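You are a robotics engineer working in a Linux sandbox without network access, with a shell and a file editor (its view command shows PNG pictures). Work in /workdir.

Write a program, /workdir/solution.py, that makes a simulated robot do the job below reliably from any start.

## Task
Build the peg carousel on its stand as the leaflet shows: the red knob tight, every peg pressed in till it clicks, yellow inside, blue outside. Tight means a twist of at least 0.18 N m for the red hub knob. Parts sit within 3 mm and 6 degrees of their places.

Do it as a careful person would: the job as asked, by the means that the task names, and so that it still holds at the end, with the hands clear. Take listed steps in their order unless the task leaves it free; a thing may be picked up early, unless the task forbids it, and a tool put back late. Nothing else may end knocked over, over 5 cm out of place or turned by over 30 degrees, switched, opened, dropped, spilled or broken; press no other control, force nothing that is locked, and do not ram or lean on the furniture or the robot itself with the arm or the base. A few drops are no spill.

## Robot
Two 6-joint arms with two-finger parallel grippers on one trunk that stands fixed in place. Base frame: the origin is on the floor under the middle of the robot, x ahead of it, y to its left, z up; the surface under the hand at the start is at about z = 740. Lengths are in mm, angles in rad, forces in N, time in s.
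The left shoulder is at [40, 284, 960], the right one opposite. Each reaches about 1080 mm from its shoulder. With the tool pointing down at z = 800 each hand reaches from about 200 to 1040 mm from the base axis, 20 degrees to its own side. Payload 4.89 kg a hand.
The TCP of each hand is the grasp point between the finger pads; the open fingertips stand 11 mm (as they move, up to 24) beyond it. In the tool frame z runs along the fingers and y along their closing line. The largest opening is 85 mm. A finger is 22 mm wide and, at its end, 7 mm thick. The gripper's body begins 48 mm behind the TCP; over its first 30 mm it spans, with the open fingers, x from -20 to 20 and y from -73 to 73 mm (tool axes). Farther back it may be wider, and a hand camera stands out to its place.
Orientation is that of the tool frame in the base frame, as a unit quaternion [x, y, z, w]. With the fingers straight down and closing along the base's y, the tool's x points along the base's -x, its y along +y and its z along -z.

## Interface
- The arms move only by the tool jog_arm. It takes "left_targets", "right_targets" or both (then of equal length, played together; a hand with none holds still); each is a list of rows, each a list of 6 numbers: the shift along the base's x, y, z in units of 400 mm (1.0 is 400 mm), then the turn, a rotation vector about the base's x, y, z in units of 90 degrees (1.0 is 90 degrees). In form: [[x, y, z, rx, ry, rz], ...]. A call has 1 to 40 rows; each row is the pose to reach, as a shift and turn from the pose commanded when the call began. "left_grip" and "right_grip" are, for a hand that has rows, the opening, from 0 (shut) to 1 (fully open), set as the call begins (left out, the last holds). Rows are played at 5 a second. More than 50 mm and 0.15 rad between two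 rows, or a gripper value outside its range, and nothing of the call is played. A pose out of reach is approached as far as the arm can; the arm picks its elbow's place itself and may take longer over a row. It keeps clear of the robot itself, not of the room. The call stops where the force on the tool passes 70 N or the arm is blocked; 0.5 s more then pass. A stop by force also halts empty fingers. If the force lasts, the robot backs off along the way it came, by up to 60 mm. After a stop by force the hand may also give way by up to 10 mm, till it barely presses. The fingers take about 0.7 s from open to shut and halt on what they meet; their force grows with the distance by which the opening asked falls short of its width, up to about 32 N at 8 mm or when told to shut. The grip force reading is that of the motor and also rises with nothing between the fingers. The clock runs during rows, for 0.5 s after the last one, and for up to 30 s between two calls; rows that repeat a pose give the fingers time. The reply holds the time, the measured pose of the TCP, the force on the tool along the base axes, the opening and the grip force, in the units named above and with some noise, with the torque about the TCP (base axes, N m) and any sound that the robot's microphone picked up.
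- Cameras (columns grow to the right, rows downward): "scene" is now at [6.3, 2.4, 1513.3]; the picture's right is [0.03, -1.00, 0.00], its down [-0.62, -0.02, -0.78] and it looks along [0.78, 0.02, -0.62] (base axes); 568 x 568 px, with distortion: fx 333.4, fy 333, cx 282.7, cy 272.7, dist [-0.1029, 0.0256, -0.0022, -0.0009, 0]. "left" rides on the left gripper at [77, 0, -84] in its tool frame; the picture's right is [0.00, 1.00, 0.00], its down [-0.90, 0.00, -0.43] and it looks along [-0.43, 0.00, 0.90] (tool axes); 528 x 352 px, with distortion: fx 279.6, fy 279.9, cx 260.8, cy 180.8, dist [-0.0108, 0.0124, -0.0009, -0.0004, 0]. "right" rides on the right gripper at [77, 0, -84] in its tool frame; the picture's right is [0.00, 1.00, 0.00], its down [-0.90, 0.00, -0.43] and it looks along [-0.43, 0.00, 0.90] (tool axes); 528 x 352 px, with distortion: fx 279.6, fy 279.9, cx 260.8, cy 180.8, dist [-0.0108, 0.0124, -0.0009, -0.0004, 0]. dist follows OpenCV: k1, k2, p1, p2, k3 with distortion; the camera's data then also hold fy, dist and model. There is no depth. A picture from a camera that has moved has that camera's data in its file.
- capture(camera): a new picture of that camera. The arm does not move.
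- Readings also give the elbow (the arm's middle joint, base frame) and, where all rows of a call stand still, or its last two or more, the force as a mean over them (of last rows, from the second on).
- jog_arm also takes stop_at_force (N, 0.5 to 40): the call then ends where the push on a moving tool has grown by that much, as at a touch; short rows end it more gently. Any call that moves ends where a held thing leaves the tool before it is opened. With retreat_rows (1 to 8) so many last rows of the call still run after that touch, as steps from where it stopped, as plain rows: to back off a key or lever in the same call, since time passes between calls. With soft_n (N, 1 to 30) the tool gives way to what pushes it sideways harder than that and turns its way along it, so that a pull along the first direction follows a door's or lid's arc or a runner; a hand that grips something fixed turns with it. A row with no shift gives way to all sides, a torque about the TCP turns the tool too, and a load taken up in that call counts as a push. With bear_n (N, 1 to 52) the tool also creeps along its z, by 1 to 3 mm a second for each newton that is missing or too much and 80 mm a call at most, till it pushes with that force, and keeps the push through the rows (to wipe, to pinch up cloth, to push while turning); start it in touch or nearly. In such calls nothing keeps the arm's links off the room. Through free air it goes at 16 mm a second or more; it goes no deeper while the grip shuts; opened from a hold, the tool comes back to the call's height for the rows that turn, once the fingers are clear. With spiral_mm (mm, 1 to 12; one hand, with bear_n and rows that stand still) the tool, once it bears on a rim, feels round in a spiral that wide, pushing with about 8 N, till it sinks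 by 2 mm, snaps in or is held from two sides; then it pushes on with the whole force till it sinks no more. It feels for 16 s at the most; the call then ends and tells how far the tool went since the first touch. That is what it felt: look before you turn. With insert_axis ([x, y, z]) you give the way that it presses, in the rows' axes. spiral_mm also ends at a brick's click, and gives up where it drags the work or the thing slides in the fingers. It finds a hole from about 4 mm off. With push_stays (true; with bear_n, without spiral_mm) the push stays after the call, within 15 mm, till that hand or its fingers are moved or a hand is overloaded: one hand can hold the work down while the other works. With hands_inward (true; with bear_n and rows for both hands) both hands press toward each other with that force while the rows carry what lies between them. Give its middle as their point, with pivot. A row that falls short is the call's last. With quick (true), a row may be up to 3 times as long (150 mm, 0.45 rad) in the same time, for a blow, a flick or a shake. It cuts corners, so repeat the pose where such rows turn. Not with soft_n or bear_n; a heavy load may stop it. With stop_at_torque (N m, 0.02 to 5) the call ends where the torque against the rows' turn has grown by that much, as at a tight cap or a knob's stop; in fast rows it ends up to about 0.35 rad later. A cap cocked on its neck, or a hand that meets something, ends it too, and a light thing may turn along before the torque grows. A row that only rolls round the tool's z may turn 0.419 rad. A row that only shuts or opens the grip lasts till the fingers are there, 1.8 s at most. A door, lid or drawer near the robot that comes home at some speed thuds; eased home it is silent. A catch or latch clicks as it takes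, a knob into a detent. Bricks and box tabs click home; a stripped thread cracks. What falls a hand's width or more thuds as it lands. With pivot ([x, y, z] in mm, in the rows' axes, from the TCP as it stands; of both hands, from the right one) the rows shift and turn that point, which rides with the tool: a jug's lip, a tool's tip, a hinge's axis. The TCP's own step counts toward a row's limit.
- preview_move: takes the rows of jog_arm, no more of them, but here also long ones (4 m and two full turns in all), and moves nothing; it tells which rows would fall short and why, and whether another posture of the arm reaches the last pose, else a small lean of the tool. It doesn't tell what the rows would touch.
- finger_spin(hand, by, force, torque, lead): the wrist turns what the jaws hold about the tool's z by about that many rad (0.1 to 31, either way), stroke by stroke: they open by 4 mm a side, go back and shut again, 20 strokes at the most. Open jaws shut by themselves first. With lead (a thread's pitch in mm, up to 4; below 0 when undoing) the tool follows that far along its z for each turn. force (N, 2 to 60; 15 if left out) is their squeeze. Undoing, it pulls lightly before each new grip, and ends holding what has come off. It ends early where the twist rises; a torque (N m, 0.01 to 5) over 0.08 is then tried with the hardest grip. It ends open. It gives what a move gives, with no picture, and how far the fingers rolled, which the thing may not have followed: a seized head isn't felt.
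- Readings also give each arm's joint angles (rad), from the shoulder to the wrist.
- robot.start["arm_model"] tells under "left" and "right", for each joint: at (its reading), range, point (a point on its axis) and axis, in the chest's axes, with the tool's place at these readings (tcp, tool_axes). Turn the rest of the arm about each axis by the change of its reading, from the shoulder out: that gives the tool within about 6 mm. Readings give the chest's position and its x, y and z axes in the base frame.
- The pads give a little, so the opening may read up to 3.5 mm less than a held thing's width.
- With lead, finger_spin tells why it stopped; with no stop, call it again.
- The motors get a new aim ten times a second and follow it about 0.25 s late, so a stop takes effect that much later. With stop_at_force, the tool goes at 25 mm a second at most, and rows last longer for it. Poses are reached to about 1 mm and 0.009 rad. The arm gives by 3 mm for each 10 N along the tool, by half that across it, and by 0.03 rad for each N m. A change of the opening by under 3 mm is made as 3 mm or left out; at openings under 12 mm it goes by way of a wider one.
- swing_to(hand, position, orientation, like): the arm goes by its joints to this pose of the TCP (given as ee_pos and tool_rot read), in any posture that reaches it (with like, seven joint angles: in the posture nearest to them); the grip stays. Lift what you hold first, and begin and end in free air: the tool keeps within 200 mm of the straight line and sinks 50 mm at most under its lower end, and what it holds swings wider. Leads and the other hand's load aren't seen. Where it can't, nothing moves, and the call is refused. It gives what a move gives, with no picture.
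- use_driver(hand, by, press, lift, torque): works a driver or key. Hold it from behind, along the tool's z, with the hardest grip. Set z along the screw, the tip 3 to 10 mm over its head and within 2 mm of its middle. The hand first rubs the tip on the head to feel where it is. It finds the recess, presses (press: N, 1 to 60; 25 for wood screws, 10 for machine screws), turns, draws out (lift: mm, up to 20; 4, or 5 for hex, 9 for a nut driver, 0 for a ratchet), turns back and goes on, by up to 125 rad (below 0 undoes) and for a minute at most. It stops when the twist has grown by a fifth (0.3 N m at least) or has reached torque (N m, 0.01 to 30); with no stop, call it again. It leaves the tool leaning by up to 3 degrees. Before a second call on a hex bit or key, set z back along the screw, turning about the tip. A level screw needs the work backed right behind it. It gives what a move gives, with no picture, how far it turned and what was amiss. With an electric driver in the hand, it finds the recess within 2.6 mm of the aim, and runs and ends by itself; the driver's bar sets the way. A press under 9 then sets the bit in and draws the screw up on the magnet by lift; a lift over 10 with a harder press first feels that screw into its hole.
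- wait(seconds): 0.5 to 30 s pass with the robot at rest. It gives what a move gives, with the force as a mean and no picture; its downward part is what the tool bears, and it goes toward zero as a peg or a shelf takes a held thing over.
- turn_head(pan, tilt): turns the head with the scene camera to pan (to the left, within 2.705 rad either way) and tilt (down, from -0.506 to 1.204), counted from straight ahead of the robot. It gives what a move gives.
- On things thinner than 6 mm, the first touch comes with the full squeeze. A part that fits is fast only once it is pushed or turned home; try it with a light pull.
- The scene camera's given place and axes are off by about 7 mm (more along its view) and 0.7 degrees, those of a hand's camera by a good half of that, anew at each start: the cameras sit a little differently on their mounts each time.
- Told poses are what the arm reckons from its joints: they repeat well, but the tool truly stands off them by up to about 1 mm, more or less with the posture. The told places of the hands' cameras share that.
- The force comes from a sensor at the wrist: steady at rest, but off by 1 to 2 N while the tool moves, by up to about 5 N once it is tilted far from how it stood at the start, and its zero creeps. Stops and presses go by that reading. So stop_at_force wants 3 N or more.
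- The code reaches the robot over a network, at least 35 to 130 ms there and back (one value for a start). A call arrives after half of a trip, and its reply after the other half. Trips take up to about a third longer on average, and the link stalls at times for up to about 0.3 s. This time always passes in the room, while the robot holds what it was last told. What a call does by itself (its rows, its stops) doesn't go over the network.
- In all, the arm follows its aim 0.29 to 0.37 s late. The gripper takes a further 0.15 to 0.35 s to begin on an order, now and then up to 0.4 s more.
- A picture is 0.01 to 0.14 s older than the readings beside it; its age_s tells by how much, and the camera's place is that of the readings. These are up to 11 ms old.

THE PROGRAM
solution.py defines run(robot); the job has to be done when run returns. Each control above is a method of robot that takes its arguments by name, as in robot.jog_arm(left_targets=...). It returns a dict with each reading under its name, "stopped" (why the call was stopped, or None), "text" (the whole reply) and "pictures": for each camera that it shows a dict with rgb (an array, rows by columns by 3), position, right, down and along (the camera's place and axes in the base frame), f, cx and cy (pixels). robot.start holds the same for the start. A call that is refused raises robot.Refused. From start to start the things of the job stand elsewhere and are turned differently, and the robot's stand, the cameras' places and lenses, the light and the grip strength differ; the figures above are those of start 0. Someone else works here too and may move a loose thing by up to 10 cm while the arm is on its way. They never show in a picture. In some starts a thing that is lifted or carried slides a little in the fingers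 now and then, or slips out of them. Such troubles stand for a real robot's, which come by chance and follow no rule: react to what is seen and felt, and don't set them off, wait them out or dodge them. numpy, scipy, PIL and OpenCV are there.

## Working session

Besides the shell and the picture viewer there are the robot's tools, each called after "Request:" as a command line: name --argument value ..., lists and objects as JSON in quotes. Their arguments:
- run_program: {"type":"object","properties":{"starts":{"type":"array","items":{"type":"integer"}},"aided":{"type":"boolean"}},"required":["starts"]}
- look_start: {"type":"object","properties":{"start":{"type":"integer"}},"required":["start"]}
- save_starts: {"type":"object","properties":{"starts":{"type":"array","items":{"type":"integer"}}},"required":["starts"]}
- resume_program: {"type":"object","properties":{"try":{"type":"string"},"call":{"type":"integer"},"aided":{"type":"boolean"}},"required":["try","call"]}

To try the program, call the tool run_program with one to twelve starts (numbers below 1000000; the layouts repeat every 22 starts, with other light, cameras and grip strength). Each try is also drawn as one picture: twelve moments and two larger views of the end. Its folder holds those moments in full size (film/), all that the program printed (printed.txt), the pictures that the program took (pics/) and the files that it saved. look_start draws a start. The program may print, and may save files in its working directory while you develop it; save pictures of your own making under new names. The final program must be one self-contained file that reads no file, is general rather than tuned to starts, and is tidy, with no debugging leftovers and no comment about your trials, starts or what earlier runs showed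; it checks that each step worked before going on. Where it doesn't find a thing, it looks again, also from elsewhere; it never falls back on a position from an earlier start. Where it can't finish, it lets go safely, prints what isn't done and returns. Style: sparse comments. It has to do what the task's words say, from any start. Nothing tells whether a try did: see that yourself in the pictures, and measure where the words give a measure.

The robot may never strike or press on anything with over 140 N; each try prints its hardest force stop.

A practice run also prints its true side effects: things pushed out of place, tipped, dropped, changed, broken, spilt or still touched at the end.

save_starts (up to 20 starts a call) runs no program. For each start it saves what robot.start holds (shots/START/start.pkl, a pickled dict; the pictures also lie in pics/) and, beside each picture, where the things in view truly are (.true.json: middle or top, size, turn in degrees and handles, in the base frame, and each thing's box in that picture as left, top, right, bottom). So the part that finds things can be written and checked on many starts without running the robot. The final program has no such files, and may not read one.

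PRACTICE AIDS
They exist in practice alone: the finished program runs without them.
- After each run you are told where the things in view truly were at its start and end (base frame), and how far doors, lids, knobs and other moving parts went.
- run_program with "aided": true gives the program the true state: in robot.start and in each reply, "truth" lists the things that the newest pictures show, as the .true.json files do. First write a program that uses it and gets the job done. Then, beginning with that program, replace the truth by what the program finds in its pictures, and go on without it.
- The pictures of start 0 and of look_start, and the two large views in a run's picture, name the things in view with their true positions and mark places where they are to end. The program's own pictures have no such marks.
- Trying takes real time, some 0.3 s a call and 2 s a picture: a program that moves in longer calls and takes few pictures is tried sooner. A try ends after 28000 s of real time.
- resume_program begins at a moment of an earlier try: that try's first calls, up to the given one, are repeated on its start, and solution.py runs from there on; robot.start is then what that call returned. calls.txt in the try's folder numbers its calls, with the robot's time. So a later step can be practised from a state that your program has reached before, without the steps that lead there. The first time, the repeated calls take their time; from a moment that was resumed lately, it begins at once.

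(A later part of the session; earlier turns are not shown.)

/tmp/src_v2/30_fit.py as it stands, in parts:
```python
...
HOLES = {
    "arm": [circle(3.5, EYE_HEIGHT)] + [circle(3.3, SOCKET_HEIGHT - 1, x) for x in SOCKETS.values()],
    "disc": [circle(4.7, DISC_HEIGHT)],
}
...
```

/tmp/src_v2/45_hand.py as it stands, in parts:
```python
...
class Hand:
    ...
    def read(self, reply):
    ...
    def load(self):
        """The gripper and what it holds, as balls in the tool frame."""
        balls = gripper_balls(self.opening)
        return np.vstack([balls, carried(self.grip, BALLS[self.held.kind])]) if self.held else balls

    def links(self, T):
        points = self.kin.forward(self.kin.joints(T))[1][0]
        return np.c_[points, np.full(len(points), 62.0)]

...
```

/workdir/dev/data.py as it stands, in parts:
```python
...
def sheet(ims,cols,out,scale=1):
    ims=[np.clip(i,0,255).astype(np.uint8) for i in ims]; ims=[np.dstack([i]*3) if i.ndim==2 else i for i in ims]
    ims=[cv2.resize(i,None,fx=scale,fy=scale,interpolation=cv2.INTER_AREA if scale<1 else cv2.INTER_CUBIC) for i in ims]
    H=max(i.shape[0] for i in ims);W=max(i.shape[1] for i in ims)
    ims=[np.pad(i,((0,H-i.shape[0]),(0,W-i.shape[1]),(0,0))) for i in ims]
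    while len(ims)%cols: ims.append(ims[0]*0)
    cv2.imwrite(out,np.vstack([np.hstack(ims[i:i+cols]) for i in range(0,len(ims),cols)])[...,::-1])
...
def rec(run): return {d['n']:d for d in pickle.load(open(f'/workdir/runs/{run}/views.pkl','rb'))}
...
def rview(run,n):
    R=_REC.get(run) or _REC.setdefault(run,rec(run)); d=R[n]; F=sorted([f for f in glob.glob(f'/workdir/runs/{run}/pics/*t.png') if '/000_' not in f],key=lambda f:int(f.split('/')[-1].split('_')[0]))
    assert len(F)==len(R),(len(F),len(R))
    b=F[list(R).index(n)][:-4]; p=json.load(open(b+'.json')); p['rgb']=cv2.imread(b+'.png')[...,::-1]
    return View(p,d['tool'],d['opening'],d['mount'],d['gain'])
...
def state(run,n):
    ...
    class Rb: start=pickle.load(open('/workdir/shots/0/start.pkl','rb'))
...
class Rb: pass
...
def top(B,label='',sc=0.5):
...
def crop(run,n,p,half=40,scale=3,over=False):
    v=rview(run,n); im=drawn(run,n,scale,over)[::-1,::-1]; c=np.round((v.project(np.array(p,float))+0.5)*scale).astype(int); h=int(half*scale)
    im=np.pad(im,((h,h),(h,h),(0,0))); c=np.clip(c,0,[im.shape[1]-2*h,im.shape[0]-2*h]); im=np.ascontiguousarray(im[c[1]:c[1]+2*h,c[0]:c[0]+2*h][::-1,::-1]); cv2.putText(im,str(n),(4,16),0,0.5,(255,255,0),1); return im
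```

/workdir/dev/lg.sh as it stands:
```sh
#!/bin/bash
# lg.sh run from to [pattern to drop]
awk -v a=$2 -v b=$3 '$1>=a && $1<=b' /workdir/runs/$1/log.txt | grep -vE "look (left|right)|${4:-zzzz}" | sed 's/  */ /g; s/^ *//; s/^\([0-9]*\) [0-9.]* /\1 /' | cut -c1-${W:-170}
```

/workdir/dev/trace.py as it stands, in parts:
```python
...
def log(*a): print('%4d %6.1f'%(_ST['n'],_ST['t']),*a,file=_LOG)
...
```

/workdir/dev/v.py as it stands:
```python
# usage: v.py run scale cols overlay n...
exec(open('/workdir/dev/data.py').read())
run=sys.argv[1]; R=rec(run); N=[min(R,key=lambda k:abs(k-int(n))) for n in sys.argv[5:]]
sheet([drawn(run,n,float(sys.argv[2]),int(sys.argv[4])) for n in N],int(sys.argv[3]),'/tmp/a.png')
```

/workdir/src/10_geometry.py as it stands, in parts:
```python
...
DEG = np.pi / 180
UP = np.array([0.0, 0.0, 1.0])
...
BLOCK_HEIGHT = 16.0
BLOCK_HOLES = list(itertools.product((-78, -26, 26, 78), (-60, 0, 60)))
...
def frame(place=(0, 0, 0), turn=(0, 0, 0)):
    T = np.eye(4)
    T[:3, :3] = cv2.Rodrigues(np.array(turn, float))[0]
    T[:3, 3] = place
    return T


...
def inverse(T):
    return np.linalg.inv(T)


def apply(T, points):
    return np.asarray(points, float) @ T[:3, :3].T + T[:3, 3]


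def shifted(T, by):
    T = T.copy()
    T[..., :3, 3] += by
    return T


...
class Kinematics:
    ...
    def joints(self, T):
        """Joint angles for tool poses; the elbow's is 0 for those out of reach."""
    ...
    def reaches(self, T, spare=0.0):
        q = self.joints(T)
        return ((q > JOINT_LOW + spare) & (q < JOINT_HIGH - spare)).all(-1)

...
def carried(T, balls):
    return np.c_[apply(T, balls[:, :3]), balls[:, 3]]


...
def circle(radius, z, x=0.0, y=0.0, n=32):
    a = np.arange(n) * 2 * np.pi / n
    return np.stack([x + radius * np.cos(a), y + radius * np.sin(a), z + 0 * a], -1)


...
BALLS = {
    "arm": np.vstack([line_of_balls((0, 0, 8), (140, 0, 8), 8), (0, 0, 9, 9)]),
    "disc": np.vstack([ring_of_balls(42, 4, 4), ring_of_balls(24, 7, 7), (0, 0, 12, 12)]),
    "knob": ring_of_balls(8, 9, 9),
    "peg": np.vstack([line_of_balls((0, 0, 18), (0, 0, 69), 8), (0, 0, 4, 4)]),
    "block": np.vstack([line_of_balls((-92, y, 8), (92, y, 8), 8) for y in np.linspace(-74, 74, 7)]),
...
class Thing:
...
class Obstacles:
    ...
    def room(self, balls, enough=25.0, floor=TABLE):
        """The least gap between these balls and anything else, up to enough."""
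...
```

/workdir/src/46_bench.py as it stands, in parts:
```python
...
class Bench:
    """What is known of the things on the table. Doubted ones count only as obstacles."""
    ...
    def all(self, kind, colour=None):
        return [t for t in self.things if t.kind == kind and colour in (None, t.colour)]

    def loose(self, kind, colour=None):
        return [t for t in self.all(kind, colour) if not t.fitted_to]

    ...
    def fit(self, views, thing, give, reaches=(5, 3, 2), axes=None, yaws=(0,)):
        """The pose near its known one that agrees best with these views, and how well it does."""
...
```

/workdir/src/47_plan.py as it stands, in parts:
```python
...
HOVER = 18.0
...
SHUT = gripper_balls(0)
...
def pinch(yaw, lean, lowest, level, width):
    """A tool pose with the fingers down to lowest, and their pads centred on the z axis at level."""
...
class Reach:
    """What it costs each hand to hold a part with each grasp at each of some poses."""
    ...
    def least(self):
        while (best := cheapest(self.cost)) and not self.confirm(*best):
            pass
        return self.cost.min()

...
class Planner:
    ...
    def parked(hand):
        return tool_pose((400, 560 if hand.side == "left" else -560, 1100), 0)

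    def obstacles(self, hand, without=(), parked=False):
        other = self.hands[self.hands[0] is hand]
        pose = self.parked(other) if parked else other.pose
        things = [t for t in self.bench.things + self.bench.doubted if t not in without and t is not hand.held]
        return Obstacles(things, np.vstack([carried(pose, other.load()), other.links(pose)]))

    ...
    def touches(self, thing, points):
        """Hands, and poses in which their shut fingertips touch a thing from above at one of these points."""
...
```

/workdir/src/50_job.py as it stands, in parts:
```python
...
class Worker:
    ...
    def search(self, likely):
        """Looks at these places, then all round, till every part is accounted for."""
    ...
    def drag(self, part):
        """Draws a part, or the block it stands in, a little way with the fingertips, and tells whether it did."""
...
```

```bash
cd /workdir && cat > dev/t11.py <<'E'
exec(open('/workdir/dev/data.py').read())
ims=[]
for run,n,p in (('018_start15',819,(843,-155)),('018_start17',470,(791,-272)),('018_start13',1249,(773,-4))):
    R=rec(run); n=[k for k in R if k>=n-12 and any(t[0]=='peg' and t[2][2,2]<0.5 for t in R[k]['things'])][0]
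    B,P,h=state(run,n); h.held=None
    part=min(B.loose('peg'),key=lambda t:np.linalg.norm(t.middle-(*p,747)))
    for lim in (55,65,75):
        LEANS=np.arange(-lim,51,5)*DEG
        t=time.time(); d=P.drag(part)
        print(run,n,lim,part.middle,np.linalg.norm((part.middle-B.stand.middle)[:2]).round(),d and (d[1].side,d[2][:3,3],d[2][:3,2],d[3]),round(time.time()-t,1))
    ims.append(top(B,run,0.8)[200:640,200:1000])
sheet(ims,2,'/tmp/a.png')
E
python3 dev/t11.py; grep -c "left the tool" runs/0*/log.txt | grep -v ":0"
```

```text
runs/011_start3/log.txt:2
runs/011_start5/log.txt:1
runs/013_start5/log.txt:1
runs/013_start7/log.txt:3
runs/015_start2/log.txt:1
runs/018_start13/log.txt:3Traceback (most recent call last):
  File "/workdir/dev/t11.py", line 4, in <module>
    R=rec(run); n=[k for k in R if k>=n-12 and any(t[0]=='peg' and t[2][2,2]<0.5 for t in R[k]['things'])][0]
                  ~~~~~~~~~~~~~~~~~~~~~~~~~~~~~~~~~~~~~~~~~~~~~~~~~~~~~~~~~~~~~~~~~~~~~~~~~~~~~~~~~~~~~~~~^^^
IndexError: list index out of range
```

View /tmp/a.png

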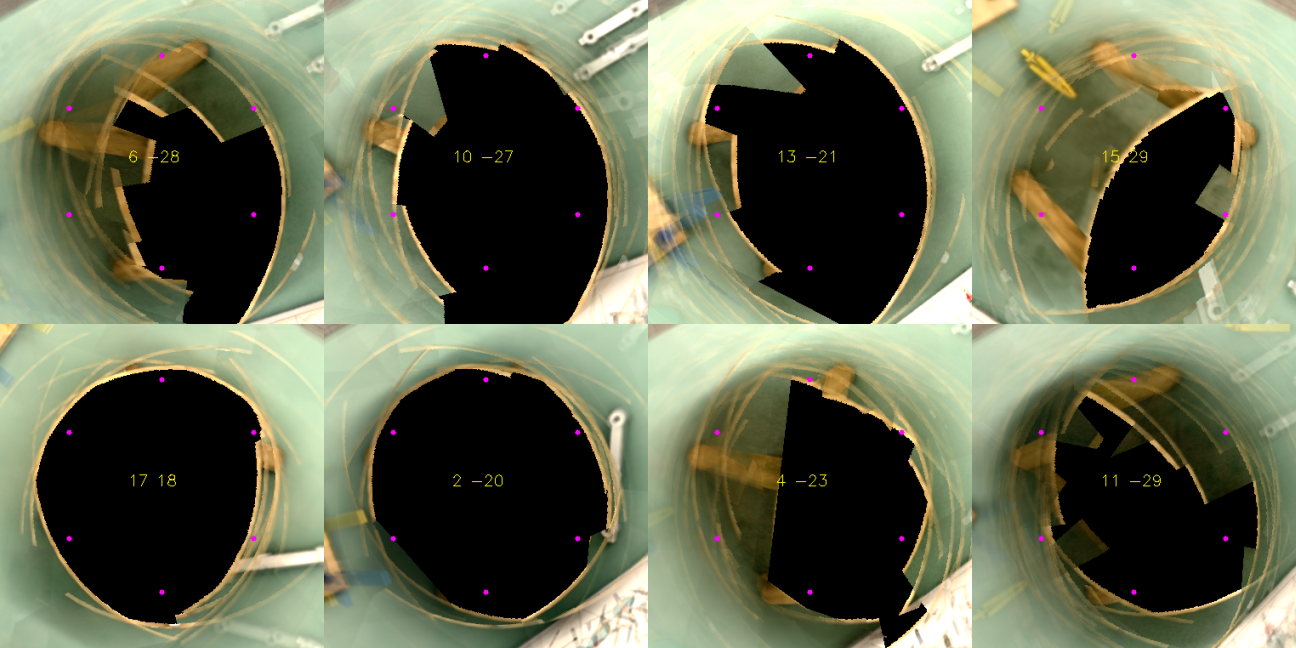

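```bash
cd /workdir && cat >> dev/data.py <<'E'
def snapshot(run,n=10**9):
    S=pickle.load(open(f'/workdir/runs/{run}/states.pkl','rb')); n=max(k for k in S if k<=n); d=S[n]
    rb=Rb(); rb.start=pickle.load(open('/workdir/shots/0/start.pkl','rb')); H=[Hand(rb,x) for x in('left','right')]
    T=[Thing(*t[:3]) for t in d['things']]
    for t,e in zip(T,d['things']): t.fitted_to=None if e[3] is None else T[e[3]]
    B=Bench(frame(d['grid'])); B.stand=T[0]; B.things=T; B.facing=d['facing']; B.bare[:]=np.unpackbits(d['bare'])[:B.bare.size].reshape(B.bare.shape)
    for h in H: h.pose=h.aim=Planner.parked(h)
    return B,Planner(B,H),n
E
cat > dev/t11.py <<'E'
exec(open('/workdir/dev/data.py').read())
ims=[]
for run,p in (('018_start15',(843,-155)),('018_start17',(791,-272)),('018_start13',(773,-4))):
    B,P,n=snapshot(run)
    part=min(B.loose('peg'),key=lambda t:np.linalg.norm(t.middle-(*p,747)))
    for lim in (55,65,75):
        LEANS=np.arange(-lim,51,5)*DEG
        t=time.time(); d=P.drag(part)
        print(run,n,lim,part.middle,np.linalg.norm((part.middle-B.stand.middle)[:2]).round(),d and (d[1].side,d[2][:3,3],d[2][:3,2],d[3]),round(time.time()-t,1))
    ims.append(top(B,run,0.8)[200:640,400:1000])
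sheet(ims,3,'/tmp/a.png')
E
python3 dev/t11.py
```

```text
018_start15 880 55 [ 842.54 -155.37  746.94] 122.0 None 2.5
018_start15 880 65 [ 842.54 -155.37  746.94] 122.0 None 2.6
018_start15 880 75 [ 842.54 -155.37  746.94] 122.0 None 2.6
018_start17 510 55 [ 790.87 -272.03  746.87] 116.0 None 3.4
018_start17 510 65 [ 790.87 -272.03  746.87] 116.0 None 3.4
018_start17 510 75 [ 790.87 -272.03  746.87] 116.0 None 3.6
018_start13 1289 55 [773.4   -2.63 745.38] 131.0 None 3.6
018_start13 1289 65 [773.4   -2.63 745.38] 131.0 ('right', array([748.85, -32.49, 774.82]), array([ 0.43,  0.75, -0.5 ]), array([-20.  , -34.64,   0.  ])) 3.6
018_start13 1289 75 [773.4   -2.63 745.38] 131.0 ('right', array([748.85, -32.49, 774.82]), array([ 0.43,  0.75, -0.5 ]), array([-20.  , -34.64,   0.  ])) 3.7
```

View /tmp/a.png

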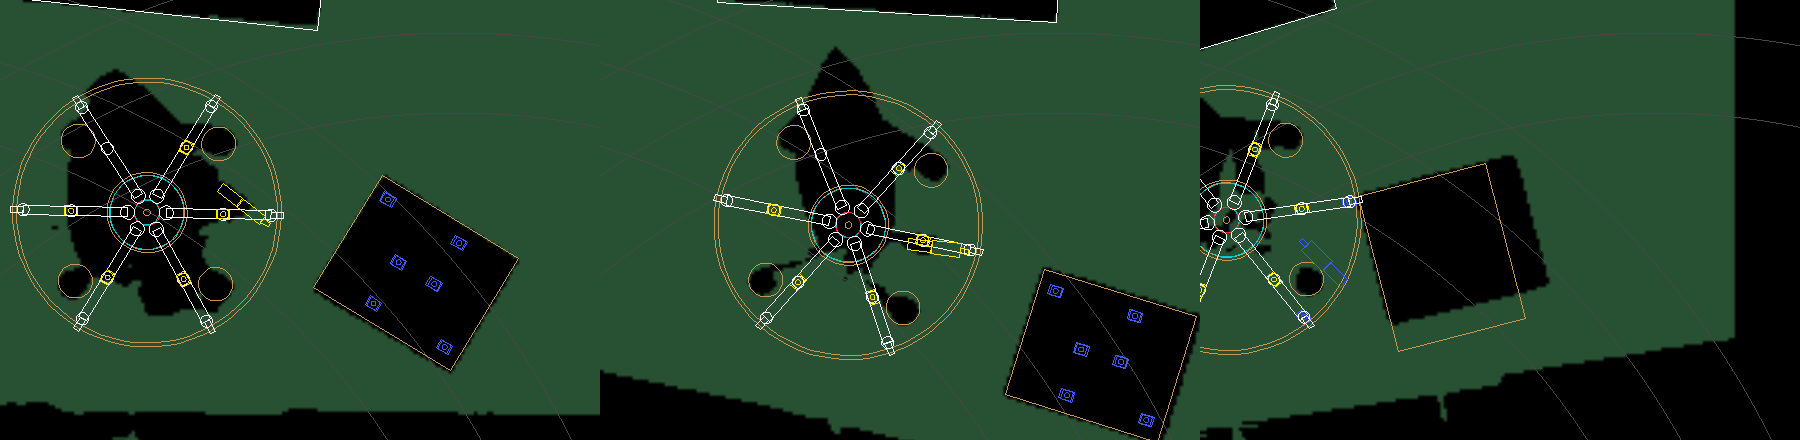

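```bash
cd /workdir && cat > dev/t12.py <<'E'
exec(open('/workdir/dev/data.py').read())
for run,p in (('018_start15',(843,-155)),('018_start17',(791,-272))):
    B,P,n=snapshot(run)
    part=min(B.loose('peg'),key=lambda t:np.linalg.norm(t.middle-(*p,747)))
    LEANS=np.arange(-75,76,5)*DEG
    balls=carried(part.pose,BALLS['peg']); tops=balls[:,:3]+balls[:,3:]*UP
    print(np.linalg.norm((tops-B.stand.middle)[:,:2],axis=1).round())
    for wo in (0,1):
        if wo: B.things=[t for t in B.things if not(t.colour=='blue' and not t.fitted_to)]
        for i in (7,6,5,4):
            T=list(P.touches(part,[tops[i]])); print(run,wo,i,len(T),[(h.side[0],int(np.arctan2(t[1,2],t[0,2])/DEG),int(np.arccos(-t[2,2])/DEG*np.sign(-t[2,0]))) for h,t in T[:9]])
    print(Reach(P,part,[part.pose]).least(), bool(P.drag(part)))
E
python3 dev/t12.py
```

```text
[138. 132. 127. 121. 116. 111. 106. 101. 149.]
018_start15 0 7 0 []
018_start15 0 6 0 []
018_start15 0 5 0 []
018_start15 0 4 0 []
018_start15 1 7 0 []
018_start15 1 6 0 []
018_start15 1 5 0 []
018_start15 1 4 0 []
inf False
[135. 128. 121. 114. 107.  99.  92.  85. 149.]
018_start17 0 7 0 []
018_start17 0 6 0 []
018_start17 0 5 0 []
018_start17 0 4 0 []
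018_start17 1 7 0 []
018_start17 1 6 0 []
018_start17 1 5 0 []
018_start17 1 4 0 []
inf False
```

```bash
cd /workdir && sed -i 's/for i in (7,6,5,4)/for i in (0,1,2,4)/' dev/t12.py && cat >> dev/t12.py <<'E'
    h=P.hands[1]; O=P.obstacles(h,[part],parked=True); inward=np.arctan2(*(B.stand.middle-tops[0])[1::-1])
    for lean in (-45,-55,-65,-75,-85):
        T=shifted(pinch(inward+np.pi,lean*DEG,0,0.01,0),tops[0]); out=[]
        for U in (T,shifted(T,HOVER*UP),shifted(T,7*UP)):
            r=np.array([O.room(b[None]) for b in carried(U,SHUT)]); out.append((round(r.min(),1),SHUT[r.argmin()].round()))
        print(lean,T[:3,2],h.kin.reaches(T),h.kin.joints(T),round(O.room(h.links(T)),1),out)
E
python3 dev/t12.py
```

```text
[138. 132. 127. 121. 116. 111. 106. 101. 149.]
018_start15 0 0 0 []
018_start15 0 1 0 []
018_start15 0 2 0 []
018_start15 0 4 0 []
018_start15 1 0 0 []
018_start15 1 1 0 []
018_start15 1 2 0 []
018_start15 1 4 0 []
inf False
-45 [ 0.02  0.71 -0.71] True [-0.09  0.96  1.28  2.19  0.79  1.5 ] 25.0 [(np.float64(-12.0), array([  9.,  11., -38.,  12.])), (np.float64(-16.6), array([  9., -10., -20.,  11.])), (np.float64(-12.0), array([  9.,  11., -38.,  12.]))]
-55 [ 0.03  0.82 -0.57] True [-0.13  1.    1.29  2.16  0.62  1.41] 25.0 [(np.float64(-1.4), array([  9.,  11., -38.,  12.])), (np.float64(-14.3), array([  9., -10., -20.,  11.])), (np.float64(-5.4), array([  7., -26., -25.,  12.]))]
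-65 [ 0.03  0.91 -0.42] True [-0.16  1.05  1.28  2.06  0.45  1.28] 25.0 [(np.float64(3.1), array([-42.,  -8., -93.,  19.])), (np.float64(-8.7), array([  9., -10., -20.,  11.])), (np.float64(1.7), array([  9., -10., -20.,  11.]))]
-75 [ 0.03  0.97 -0.26] True [-0.18  1.1   1.23  1.82  0.3   1.04] 18.3 [(np.float64(-17.9), array([-42.,  -8., -93.,  19.])), (np.float64(-0.2), array([  9., -10., -20.,  11.])), (np.float64(-10.9), array([-42.,  -8., -93.,  19.]))]
-85 [ 0.03  1.   -0.09] False [-0.2   1.18  1.05  1.16  0.18  0.49] -26.7 [(np.float64(-22.9), array([-42.,  -8., -93.,  19.])), (np.float64(-19.9), array([-42.,  -8., -93.,  19.])), (np.float64(-23.4), array([ -42.,   -8., -108.,   19.]))]
[135. 128. 121. 114. 107.  99.  92.  85. 149.]
018_start17 0 0 0 []
018_start17 0 1 0 []
018_start17 0 2 0 []
018_start17 0 4 0 []
018_start17 1 0 0 []
018_start17 1 1 0 []
018_start17 1 2 0 []
018_start17 1 4 0 []
inf False
-45 [ 0.16  0.69 -0.71] True [-0.26  0.83  1.58  2.38  0.79  1.52] 25.0 [(np.float64(-12.2), array([  9., -11., -38.,  12.])), (np.float64(-16.7), array([  7., -26., -25.,  12.])), (np.float64(-14.5), array([  9.,  11., -38.,  12.]))]
-55 [ 0.19  0.8  -0.57] True [-0.31  0.87  1.59  2.35  0.62  1.43] 25.0 [(np.float64(-2.8), array([  9.,  11., -38.,  12.])), (np.float64(-12.9), array([  9., -10., -20.,  11.])), (np.float64(-4.9), array([  9.,  11., -38.,  12.]))]
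-65 [ 0.21  0.88 -0.42] True [-0.35  0.92  1.58  2.26  0.45  1.3 ] 25.0 [(np.float64(1.7), array([-42.,  -8., -93.,  19.])), (np.float64(-8.0), array([  9., -10., -20.,  11.])), (np.float64(2.9), array([  7., -26., -25.,  12.]))]
-75 [ 0.22  0.94 -0.26] False [-0.37  0.97  1.55  2.02  0.3   1.06] 17.2 [(np.float64(-19.3), array([-42.,  -8., -93.,  19.])), (np.float64(-1.3), array([-42.,  -8., -93.,  19.])), (np.float64(-12.3), array([-42.,  -8., -93.,  19.]))]
-85 [ 0.23  0.97 -0.09] False [-0.39  1.04  1.4   1.37  0.18  0.5 ] -27.4 [(np.float64(-24.3), array([-42.,  -8., -93.,  19.])), (np.float64(-22.3), array([-42.,  -8., -93.,  19.])), (np.float64(-22.0), array([ -42.,   -8., -108.,   19.]))]
```

```bash
cd /workdir && W=150 dev/lg.sh 018_start15 447 470 "fit_pose" | tail -24; W=150 dev/lg.sh 018_start15 617 640 "fit_pose|jog_" | tail -12; for r in runs/018*; do echo $r $(awk '/set_down/{if(n)printf "%d ",n; n=0; on=1} /pick /{on=0} on&&/lower HEIGHT/{n++} END{print n}' $r/log.txt); done
```

```text
454 jog_ r 1 {'stop_at_force': 20} p [886.0, -412.5, 785.8] F [0.7, 0.3, 0.4] o 12.0 
454 set_down [ 651.28 -480.16 745.21] rpy[ -0. 87. -60.]
455 jog_ r 20 p [676.6, -525.2, 786.5] F [1.2, -0.1, 0.4] o 12.0 
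456 check_grip 
456 fit peg share 0.90 moved [ 0.02 -0.29 0.32] rpy[ 0. 0. -0.]
457 jog_ r 2 {'stop_at_force': 4} p [676.8, -524.6, 769.4] F [1.5, -0.3, 1.0] o 12.0 stopped in row 2 (right hand): FORCE
457 lower HEIGHT 1.8
458 jog_ r 1 {'right_grip': 0.28} p [676.8, -524.6, 769.4] F [1.4, 0.0, 0.9] o 24.0 
459 jog_ r 4 p [673.8, -518.3, 811.3] F [0.6, -0.6, 0.2] o 24.0 
459 righting PLAN yellow peg [ 670. -513. 747.] True 
459 pick right yellow peg rest 1 [ 651.28 -480.16 745.21] rpy[ -0. 87. -60.] lean -55
460 jog_ r 20 {'right_grip': 0.28} p [712.2, -585.6, 805.2] F [0.5, 0.5, 1.9] o 23.5 
461 fit peg share 0.89 moved [-0.11 -1.2 -2.08] rpy[-0.8 0. 0. ]
462 jog_ r 1 p [711.4, -583.9, 805.6] F [0.6, 1.1, 1.4] o 23.5 
463 jog_ r 4 {'stop_at_force': 6} p [682.5, -533.9, 765.4] F [0.8, 0.0, 1.4] o 23.5 
464 jog_ r 1 {'right_grip': 0.0} p [682.5, -533.8, 765.5] F [0.8, 0.1, 1.3] o 12.0 
465 fit peg share 0.85 moved [0.03 0.31 0.63] rpy[ 0.3 0. -0. ]
466 jog_ r 1 {'stop_at_force': 20} p [682.5, -534.0, 783.5] F [0.5, 1.1, 0.9] o 12.0 
466 set_down [ 765.25 -469.09 746. ] rpy[ 0. 0. -32.2]
467 jog_ r 22 p [752.5, -460.1, 929.3] F [0.9, -0.6, 0.5] o 12.0 
468 jog_ r 5 p [751.3, -459.8, 828.8] F [1.0, -0.7, 0.0] o 12.0 
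469 check_grip 
469 fit peg share 0.87 moved [0.61 0.18 0. ] rpy[-0. 0. 0.]
470 jog_ r 1 p [750.3, -459.1, 824.3] F [0.4, 0.0, 0.5] o 12.0 
623 fit peg share 0.84 moved [-0.53 0.05 0.84] rpy[ 0. 0.6 -0. ]
624 set_down [ 651.25 -480.11 746.2 ] rpy[90. 0. 30.]
627 check_grip 
627 fit peg share 0.91 moved [0.16 0. 0.14] rpy[-0. 0. -0.]
628 lower HEIGHT -1.2
630 righting PLAN yellow peg [ 670. -513. 746.] True 
630 pick right yellow peg rest 2 [ 651.25 -480.11 746.2 ] rpy[90. 0. 30.] lean -55
632 fit peg share 0.71 moved [-0.66 0. -0.9 ] rpy[ 0. -0.2 -0. ]
636 fit peg share 0.85 moved [ 0.06 0. -0.46] rpy[-0. 0.2 -0. ]
637 set_down [ 714.46 -437.15 746. ] rpy[ 0. 0. 57.8]
640 check_grip 
640 fit peg share 0.87 moved [-0.07 -0.07 0. ] rpy[0. 0. 0.]
runs/018_start10 1 2 1 1 1 1 1 1 1 1 1 33 33 1 1
runs/018_start13 1 1 1 1 1 1 1 1 1 1 1 1 1
runs/018_start15 1 1 1 1 33 33 1 33 30 1
runs/018_start17 1 1
runs/018_start6 1 1 1 6 7 1 1 1 1 2 1 1 1 1 6 1
```

```bash
cd /workdir && W=150 dev/lg.sh 018_start15 470 476 "fit_pose" | head -12; dev/lg.sh 018_start15 470 536 | grep HEIGHT | awk '{printf "%s ",$4}'; echo;  dev/lg.sh 018_start15 640 780 | grep HEIGHT | awk '{printf "%s ",$4}'; echo; dev/lg.sh 018_start10 1400 1570 | grep HEIGHT | awk '{printf "%s ",$4}'; python3 dev/v.py 018_start15 1.3 2 1 465 469 640 710
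```

```text
470 jog_ r 1 p [750.3, -459.1, 824.3] F [0.4, 0.0, 0.5] o 12.0 
471 jog_ r 2 {'stop_at_force': 5} p [750.6, -459.2, 819.2] F [1.2, -1.1, 1.4] o 12.0 stopped in row 2 (right hand): FORCE
471 lower HEIGHT 8.7
472 jog_ r 1 p [749.7, -459.2, 824.6] F [1.0, 0.0, 0.3] o 12.0 
473 jog_ r 2 {'stop_at_force': 5} p [749.6, -458.7, 819.2] F [1.5, -0.7, 1.4] o 12.0 stopped in row 2 (right hand): FORCE
473 lower HEIGHT 8.8
474 jog_ r 1 p [751.6, -460.5, 824.8] F [0.5, -0.3, -0.5] o 12.0 
475 jog_ r 2 {'stop_at_force': 5} p [751.8, -460.5, 819.3] F [1.3, -0.4, 1.1] o 12.0 stopped in row 2 (right hand): FORCE
475 lower HEIGHT 8.8
476 jog_ r 1 p [748.0, -457.5, 824.4] F [1.2, 0.1, 0.0] o 12.0 
8.7 8.8 8.8 8.9 8.8 8.8 8.8 9.1 9.0 9.0 8.8 8.8 8.5 8.8 8.8 8.7 8.8 8.5 8.4 8.7 8.5 8.4 8.6 8.7 8.6 8.6 8.2 8.4 8.1 8.5 8.7 8.4 8.2 
10.7 10.5 10.7 10.4 10.5 10.6 10.5 10.4 10.3 10.4 10.2 10.4 10.3 10.3 10.2 10.2 10.1 10.2 10.2 9.9 10.1 10.1 10.1 10.1 10.0 9.8 9.9 9.9 9.8 9.9 9.9 9.9 9.8 10.1 10.2 10.1 10.1 9.9 9.9 9.9 10.1 10.1 9.9 9.7 9.6 9.7 9.7 9.8 9.5 9.5 9.2 9.1 8.7 8.7 8.6 8.1 7.9 7.7 7.0 6.6 5.8 5.3 4.3 
2.4 8.9 9.1 8.7 9.2 8.6 9.0 8.8 9.0 9.1 8.6 8.9 8.9 8.7 9.1 9.0 8.9 8.9 8.7 8.1 8.8 8.7 8.8 8.7 8.7 8.8 8.6 8.6 8.8 8.3 8.8 8.7 8.5 8.4 8.3 8.5 8.5 8.4 8.3 8.5 8.5 8.4 8.2 8.3 8.3 8.1 8.1 8.2 8.0 8.1 8.1 8.1 7.9 7.9 8.1 7.8 8.0 7.9 7.8 7.7 7.6 7.8 7.7 7.7 7.6 7.7 7.5 
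```

View /tmp/a.png

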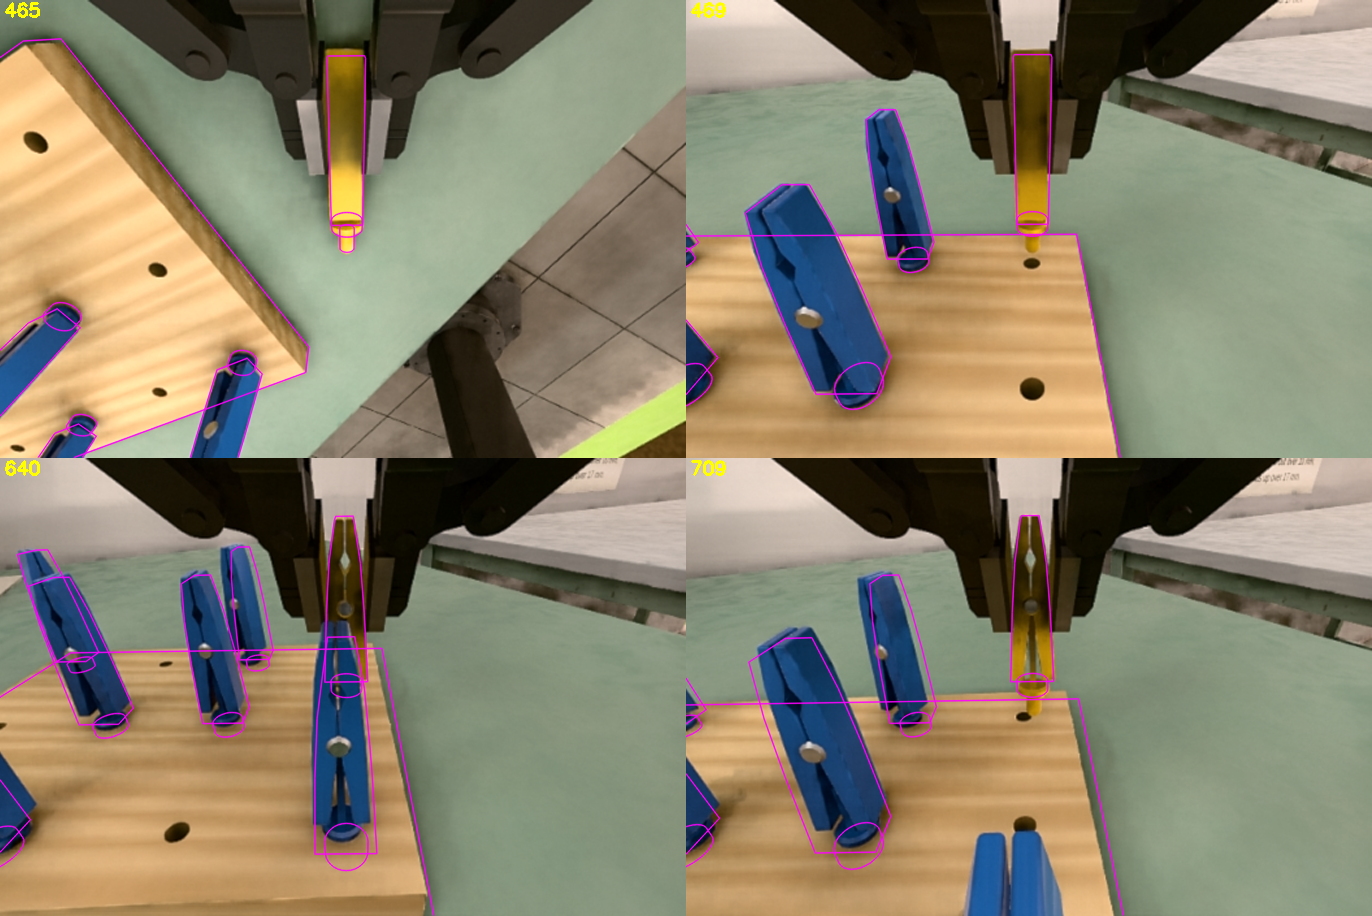

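```bash
cd /workdir && cat > dev/t13.py <<'E'
exec(open('/workdir/dev/data.py').read())
import re
HOLES['block']=[circle(3.3,BLOCK_HEIGHT,x,y) for x,y in BLOCK_HOLES]
ims=[]
for run in sorted(glob.glob('/workdir/runs/018*')):
    L=open(run+'/log.txt').read().split('\n'); run=run.split('/')[-1]
    for i,l in enumerate(L):
        m=re.search(r'^ *(\d+) +\S+ set_down \[(.*?)\] rpy\[ *-?0\. +-?0\. ',l)
        if not m: continue
        spot=np.array(m[2].split(),float)
        if abs(spot[2]-746)>0.1: continue
        n=min(k for k in rec(run) if k>int(m[1])); taps=0
        for l2 in L[i+1:]:
            if ' pick ' in l2 or 'set_down' in l2: break
            taps+='HEIGHT' in l2
        B,P,h=state(run,n); v=rview(run,n); blk=B.all('block')[0]
        if not h.held: continue
        pose,share=B.fit([v],blk,(5,5,0,0,0,0.05),(9,5,3,2))
        d=apply(pose@inverse(blk.pose),spot)-spot; a=h.pose[:3,1]
        print(run,n,'taps',taps,'share %.2f'%share,'hole off along %.1f aside %.1f'%(d@np.cross(a,UP),d@a),'lean %.0f'%(np.arcsin(h.pose[2,0])/-DEG))
        if taps>3: ims.append(crop(run,n,spot+(0,0,15),30,5,True))
sheet(ims,4,'/tmp/a.png')
E
python3 dev/t13.py
```

```text
018_start10 278 taps 2 share 1.00 hole off along -1.5 aside 0.2 lean 32
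018_start10 612 taps 1 share 0.94 hole off along 0.2 aside 0.2 lean 35
018_start10 650 taps 1 share 1.00 hole off along -0.1 aside -0.4 lean 0
018_start10 676 taps 1 share 0.96 hole off along -0.6 aside -0.1 lean 35
018_start10 1080 taps 1 share 0.98 hole off along 0.2 aside 0.3 lean 35
018_start10 1132 taps 1 share 0.99 hole off along 0.6 aside -0.0 lean -60
018_start10 1432 taps 33 share 0.94 hole off along -0.1 aside 0.4 lean 32
018_start10 1502 taps 33 share 0.97 hole off along -2.5 aside 6.4 lean 32
018_start10 1766 taps 1 share 0.97 hole off along 0.9 aside -0.0 lean -55
018_start10 1869 taps 1 share 0.91 hole off along 0.4 aside -0.3 lean 60
018_start13 308 taps 1 share 1.00 hole off along 0.6 aside -0.6 lean 52
018_start13 374 taps 1 share 0.95 hole off along -0.7 aside 0.2 lean 35
018_start13 468 taps 1 share 0.99 hole off along 1.2 aside 0.1 lean 35
018_start13 622 taps 1 share 1.00 hole off along -0.2 aside 0.9 lean 0
018_start13 649 taps 1 share 0.89 hole off along 0.1 aside 0.0 lean 35
018_start13 843 taps 1 share 0.96 hole off along 0.4 aside 0.4 lean 35
018_start13 973 taps 1 share 0.99 hole off along 0.3 aside -0.2 lean -40
018_start13 1210 taps 1 share 0.94 hole off along -0.4 aside 0.6 lean 35
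018_start15 264 taps 1 share 1.00 hole off along 0.3 aside -0.8 lean -45
018_start15 357 taps 1 share 0.94 hole off along 0.5 aside 0.4 lean 52
018_start15 469 taps 33 share 0.88 hole off along -0.7 aside 0.3 lean 32
018_start15 539 taps 33 share 0.94 hole off along 1.2 aside -4.8 lean 32
018_start15 640 taps 33 share 0.88 hole off along 7.4 aside 2.9 lean 35
018_start15 709 taps 30 share 0.87 hole off along 7.4 aside 5.0 lean 35
018_start15 789 taps 1 share 0.93 hole off along 0.8 aside 0.4 lean 50
018_start17 400 taps 1 share 0.98 hole off along 0.0 aside -0.3 lean 62
018_start17 435 taps 1 share 0.99 hole off along 0.1 aside 0.1 lean -60
018_start6 307 taps 1 share 0.99 hole off along 1.5 aside 0.1 lean 60
018_start6 450 taps 6 share 0.99 hole off along -0.5 aside 0.5 lean -45
018_start6 521 taps 7 share 0.99 hole off along -0.1 aside 0.2 lean -42
018_start6 570 taps 1 share 1.00 hole off along 0.5 aside -0.7 lean 0
018_start6 599 taps 1 share 0.94 hole off along 0.8 aside 0.3 lean 35
018_start6 646 taps 2 share 0.96 hole off along -0.9 aside 0.4 lean -47
018_start6 780 taps 1 share 0.93 hole off along 0.2 aside 0.2 lean 60
018_start6 861 taps 1 share 0.97 hole off along -0.1 aside 0.7 lean 35
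018_start6 920 taps 1 share 0.98 hole off along -0.3 aside -0.4 lean -62
018_start6 1004 taps 6 share 1.00 hole off along -0.2 aside -2.2 lean -45
018_start6 1048 taps 1 share 1.00 hole off along 0.0 aside 0.3 lean -40
```

View /tmp/a.png

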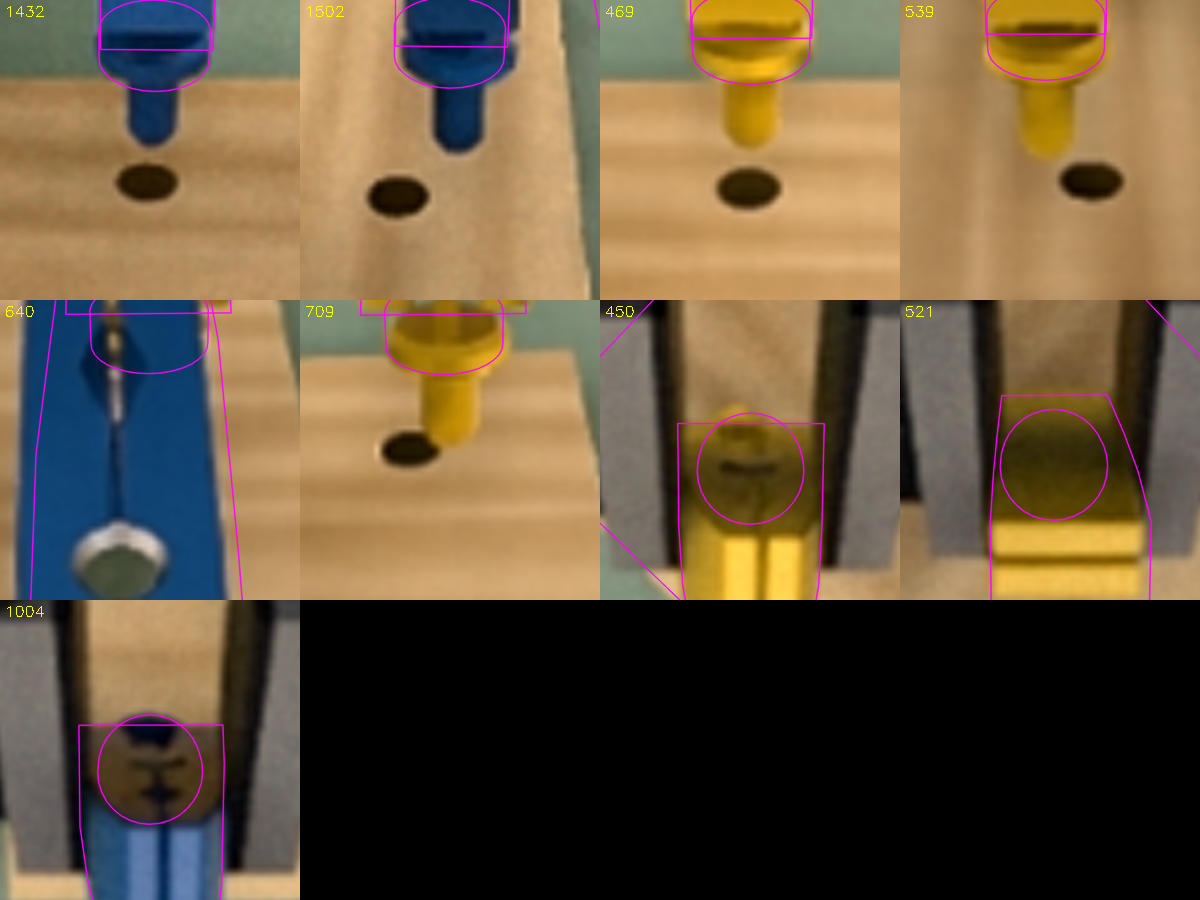

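```bash
cd /workdir && cat > dev/t14.py <<'E'
exec(open('/workdir/dev/data.py').read())
for run,ns in (('018_start15',(461,465,469,539,357,640)),('018_start10',(1428,1432,1502,278)),('018_start6',(450,521))):
    R=rec(run)
    for n in ns:
        d=R[min(R,key=lambda k:abs(k-n))]; p=d['held'][2] if d['held'] else d['tool']; m=apply(p,(0,0,38 if d['held'] else 0))
        e=min(d['truth'],key=lambda e:np.linalg.norm(np.array(e['centre'] or (0,0,0))-m))
        a=d['tool'][:3,1]; o=np.array(e['centre'])-m
        print(run,d['n'],bool(d['held']),m,e,'along %.1f aside %.1f up %.1f'%(o@np.cross(a,UP),o@a,o[2]))
E
python3 dev/t14.py
```

```text
018_start15 461 False [ 712.2 -585.6  805.2] {'name': 'yellow swivel peg', 'centre': [670.0, -513.0, 747.0], 'yaw': -59.0, 'tilt': 93, 'size': [17.0, 13.0, 76.0]} along -84.0 aside -0.2 up -58.2
018_start15 465 False [ 682.5 -533.8  765.5] {'name': 'yellow swivel peg', 'centre': [670.0, -512.0, 747.0], 'yaw': -54.0, 'tilt': 93, 'size': [17.0, 13.0, 76.0]} along -25.1 aside 0.5 up -18.5
018_start15 469 True [ 765.3  -469.29  802.28] {'name': 'yellow swivel peg', 'centre': [765.0, -469.0, 803.0], 'yaw': 147.0, 'tilt': 7, 'size': [17.0, 13.0, 76.0]} along -0.4 aside 0.1 up 0.7
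018_start15 539 True [ 764.77 -468.98  802.9 ] {'name': 'yellow swivel peg', 'centre': [764.0, -470.0, 804.0], 'yaw': -122.0, 'tilt': 9, 'size': [17.0, 13.0, 76.0]} along -1.3 aside 0.1 up 1.1
018_start15 357 True [ 797.52 -304.81  803.26] {'name': 'yellow swivel peg', 'centre': [799.0, -305.0, 803.0], 'yaw': -32.0, 'tilt': 3, 'size': [17.0, 13.0, 76.0]} along 1.4 aside 0.6 up -0.3
018_start15 640 True [ 714.64 -437.64  802.8 ] {'name': 'yellow swivel peg', 'centre': [714.0, -437.0, 802.0], 'yaw': -122.0, 'tilt': 1, 'size': [17.0, 13.0, 76.0]} along -0.9 aside 0.2 up -0.8
018_start10 1428 False [ 765.8 -441.6  764.9] {'name': 'carousel arm', 'centre': [853.0, -32.0, 837.0], 'yaw': -87.0, 'tilt': 0, 'size': [156.0, 17.0, 16.0]} along -312.0 aside 278.7 up 72.1
018_start10 1432 True [ 774.13 -127.67  802.59] {'name': 'carousel arm', 'centre': [853.0, -32.0, 837.0], 'yaw': -87.0, 'tilt': 0, 'size': [156.0, 17.0, 16.0]} along 97.8 aside 75.8 up 34.4
018_start10 1502 True [ 657.79 -154.98  802.85] {'name': 'blue swivel peg', 'centre': [718.0, -23.0, 873.0], 'yaw': 33.0, 'tilt': 0, 'size': [17.0, 13.0, 76.0]} along -115.3 aside 87.5 up 70.2
018_start10 278 True [ 717.47 -140.41  803.36] {'name': 'yellow swivel peg', 'centre': [716.0, -140.0, 803.0], 'yaw': -167.0, 'tilt': 2, 'size': [17.0, 13.0, 76.0]} along -1.3 aside 0.7 up -0.4
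018_start6 450 True [ 665.42 -250.36  802.99] {'name': 'yellow swivel peg', 'centre': [665.0, -250.0, 800.0], 'yaw': 144.0, 'tilt': 2, 'size': [17.0, 13.0, 76.0]} along 0.1 aside 0.5 up -3.0
018_start6 521 True [ 751.83 -393.87  802.38] {'name': 'yellow swivel peg', 'centre': [752.0, -394.0, 797.0], 'yaw': -35.0, 'tilt': 1, 'size': [17.0, 13.0, 76.0]} along 0.2 aside 0.0 up -5.4
```

```bash
cd /workdir && for n in 450 521 1004; do dev/lg.sh 018_start6 $n $((n+16)) | grep HEIGHT | awk '{printf "%s ",$4}'; echo; done; dev/lg.sh 018_start6 500 521 "jog_|fit_pose|notice loose" | tail -12; python3 - <<'E'
exec(open('/workdir/dev/data.py').read())
import collections
S=set()
for run in sorted(glob.glob('/workdir/runs/01[458]*')):
    for d in rec(run.split('/')[-1]).values():
        for e in d.get('truth',[]):
            if 'swivel' in e['name'] and (e['tilt'] or 0)>60 and e['centre'][2]<750: S.add((run,round(e['centre'][0]/9),round(e['centre'][1]/9),e['centre'][2],e['tilt']))
print(sorted(collections.Counter(s[3:] for s in S).items()))
E
```

```text
12.9 12.8 12.6 12.5 12.5 2.7 
5.4 5.2 5.1 5.3 5.2 5.1 4.9 
9.0 9.0 9.0 9.1 8.9 -1.2 
502 recover 
502 search 
504 spot_stray [ 686.62 -360.04 748. ] rpy[ 0. 0. 10.]
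510 notice_stray missing [] last yellow peg rest 1 [ 728.01 -353.24 764.86] rpy[-179.1 87.6 10.6]
510 fit_part ('peg', 'yellow') =====
510 righting PLAN yellow peg [ 691. -360. 763.] True 
510 pick right yellow peg rest 1 [ 728.01 -353.24 764.86] rpy[-179.1 87.6 10.6] lean 50
513 fit peg share 0.94 moved [-0. -0.4 0.12] rpy[0.1 0. 0. ]
517 fit peg share 0.68 moved [-0.17 -0.01 4.1 ] rpy[-0. -0. -0.]
518 set_down [ 751.94 -393.87 746. ] rpy[ 0. 0. 145.4]
521 check_grip 
521 fit peg share 0.75 moved [-0.14 -0.01 0. ] rpy[-0. 0. -0.]
[((6.0, 90), 1), ((746.0, 90), 39), ((747.0, 90), 1), ((747.0, 93), 16), ((747.0, 94), 1)]
```

```bash
cd /workdir && python3 dev/t13.py > /tmp/h1.txt; sed "/^HOLES/d" dev/t13.py > /tmp/t13b.py; python3 /tmp/t13b.py > /tmp/h0.txt; paste /tmp/h1.txt /tmp/h0.txt | awk '{printf "%s:%.2f %.1f %.1f | ",$2,$20,$24-$10,$26-$12}'
```

```text
278:1.00 0.0 0.0 | 612:1.00 -0.5 0.0 | 650:1.00 0.1 0.1 | 676:1.00 0.2 0.0 | 1080:1.00 0.1 0.0 | 1132:1.00 -0.2 0.1 | 1432:1.00 0.0 -0.1 | 1502:0.95 0.0 0.0 | 1766:0.99 -0.2 -0.1 | 1869:1.00 0.1 0.0 | 308:1.00 0.0 0.0 | 374:1.00 -0.3 0.0 | 468:1.00 0.1 0.0 | 622:1.00 0.1 0.0 | 649:0.98 -0.3 0.0 | 843:0.94 0.0 0.1 | 973:0.97 0.2 0.0 | 1210:0.99 0.4 0.0 | 264:1.00 0.0 0.0 | 357:1.00 -1.1 0.0 | 469:1.00 -0.1 0.1 | 539:0.98 0.1 0.0 | 640:0.97 -0.3 0.0 | 709:1.00 -0.3 0.0 | 789:0.99 0.1 0.6 | 400:0.98 0.1 0.0 | 435:0.97 0.0 0.1 | 307:1.00 0.0 0.0 | 450:0.97 0.0 0.0 | 521:0.99 0.1 0.0 | 570:1.00 0.0 0.1 | 599:1.00 0.1 0.0 | 646:0.94 0.0 0.0 | 780:0.99 0.2 -0.1 | 861:1.00 0.1 0.0 | 920:0.98 0.0 0.0 | 1004:1.00 0.1 2.2 | 1048:0.98 0.0 0.2 | 
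```

```bash
cd /workdir && W=130 dev/lg.sh 018_start13 520 563 "fit_pose|notice loose|spot_stray" | grep -vE "^55[0-9] jog|^56. jog|^54[3-9] jog"
```

```text
520 jog_ l 18 p [843.3, 25.3, 923.4] F [0.2, -0.3, 0.2] o 12.0 
521 check_grip 
521 fit peg share 0.51 moved [ 0.09 -0.24 0. ] rpy[-0. 0. -0.]
521 fit peg share 0.79 moved [-0.17 -0.2 3.96] rpy[-0.1 -0.4 0. ]
521 fit arm share 0.94 moved [-0.18 -0.17 0. ] rpy[ 0. 0. -3.2]
521 slip_on [839.25 23.8 834.98] rpy[ 0. 0. -81.4]
522 jog_ l 1 p [839.4, 24.0, 913.1] F [-0.7, 0.0, 0.8] o 12.0 
523 jog_ l 2 {'stop_at_force': 5} p [839.0, 23.9, 904.0] F [0.4, -0.9, 2.6] o 12.0 stopped in row 2 (left hand): FORCE
523 lower HEIGHT 3.9
524 jog_ l 1 p [838.9, 24.0, 904.0] F [-0.2, -0.9, 5.0] o 12.0 
525 jog_ l 1 p [838.9, 23.9, 904.0] F [-0.7, -0.5, 10.1] o 12.0 
526 jog_ l 1 p [838.9, 23.9, 904.0] F [-0.9, -0.3, 13.3] o 12.0 
527 jog_ l 1 p [838.9, 23.9, 904.0] F [-2.0, 0.1, 18.3] o 12.0 
528 jog_ l 1 p [838.9, 23.9, 904.0] F [-2.2, 0.3, 21.8] o 12.0 
529 jog_ l 1 p [839.0, 23.9, 903.9] F [-2.9, 0.4, 26.9] o 12.0 
530 jog_ l 1 p [839.1, 23.9, 903.9] F [-3.7, 0.6, 30.3] o 12.0 
531 jog_ l 1 p [839.1, 23.8, 903.9] F [-4.8, 0.9, 35.0] o 12.0 
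532 jog_ l 1 p [839.2, 23.6, 903.8] F [-5.1, 0.6, 38.3] o 12.0 
533 jog_ l 1 p [839.4, 22.6, 902.8] F [-4.8, -0.9, 41.8] o 12.0 
534 jog_ l 1 p [839.8, 21.8, 901.4] F [-3.2, -3.7, 42.2] o 12.0 
535 jog_ l 1 p [840.1, 21.7, 890.6] F [-0.2, -4.6, 28.1] o 12.0 
536 jog_ l 1 p [840.2, 21.7, 890.6] F [-0.2, -0.9, 1.9] o 12.0 
537 jog_ l 1 {'left_grip': 0.28} p [840.1, 21.9, 891.7] F [-0.3, -0.7, 1.2] o 23.6 
538 jog_ l 4 p [839.4, 25.1, 933.2] F [-0.2, -0.7, 0.3] o 23.9 
538 push_home 
539 jog_ l 10 {'left_grip': 0.0} p [839.3, 23.7, 953.0] F [-0.3, 0.0, 0.2] o 0.0 
540 jog_ l 2 {'stop_at_force': 4} p [839.6, 23.8, 932.5] F [-0.2, -0.7, 0.5] o 0.0 
541 jog_ l 3 p [839.4, 23.8, 952.7] F [-1.0, -0.1, 0.8] o 0.0 
541 SETBACK in push_home the yellow peg does not click
541 SETBACK in fit_part the yellow peg does not click
541 recover 
541 search 
542 jog_ l 22 {'left_grip': 1.0} p [692.4, -72.5, 913.0] F [0.7, -0.1, 0.9] o 85.1 
555 notice_stray missing [('peg', 'yellow')] last yellow peg rest 0 [899.41 176.33 834.98] rpy[ 0. 0. 38.5]
563 notice_stray missing [] last yellow peg rest 2 [857.12 30.25 830.17] rpy[85.5 0.1 17.5]
563 fit_part ('peg', 'yellow') =====
563 stopover PLAN yellow peg [869. -6. 833.] False 
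563 righting PLAN yellow peg [869. -6. 833.] False 
563 pick right yellow peg rest 0 [ 877.99 -225.27 745.94] rpy[ 0.6 -0.3 -75.5] lean 10
```

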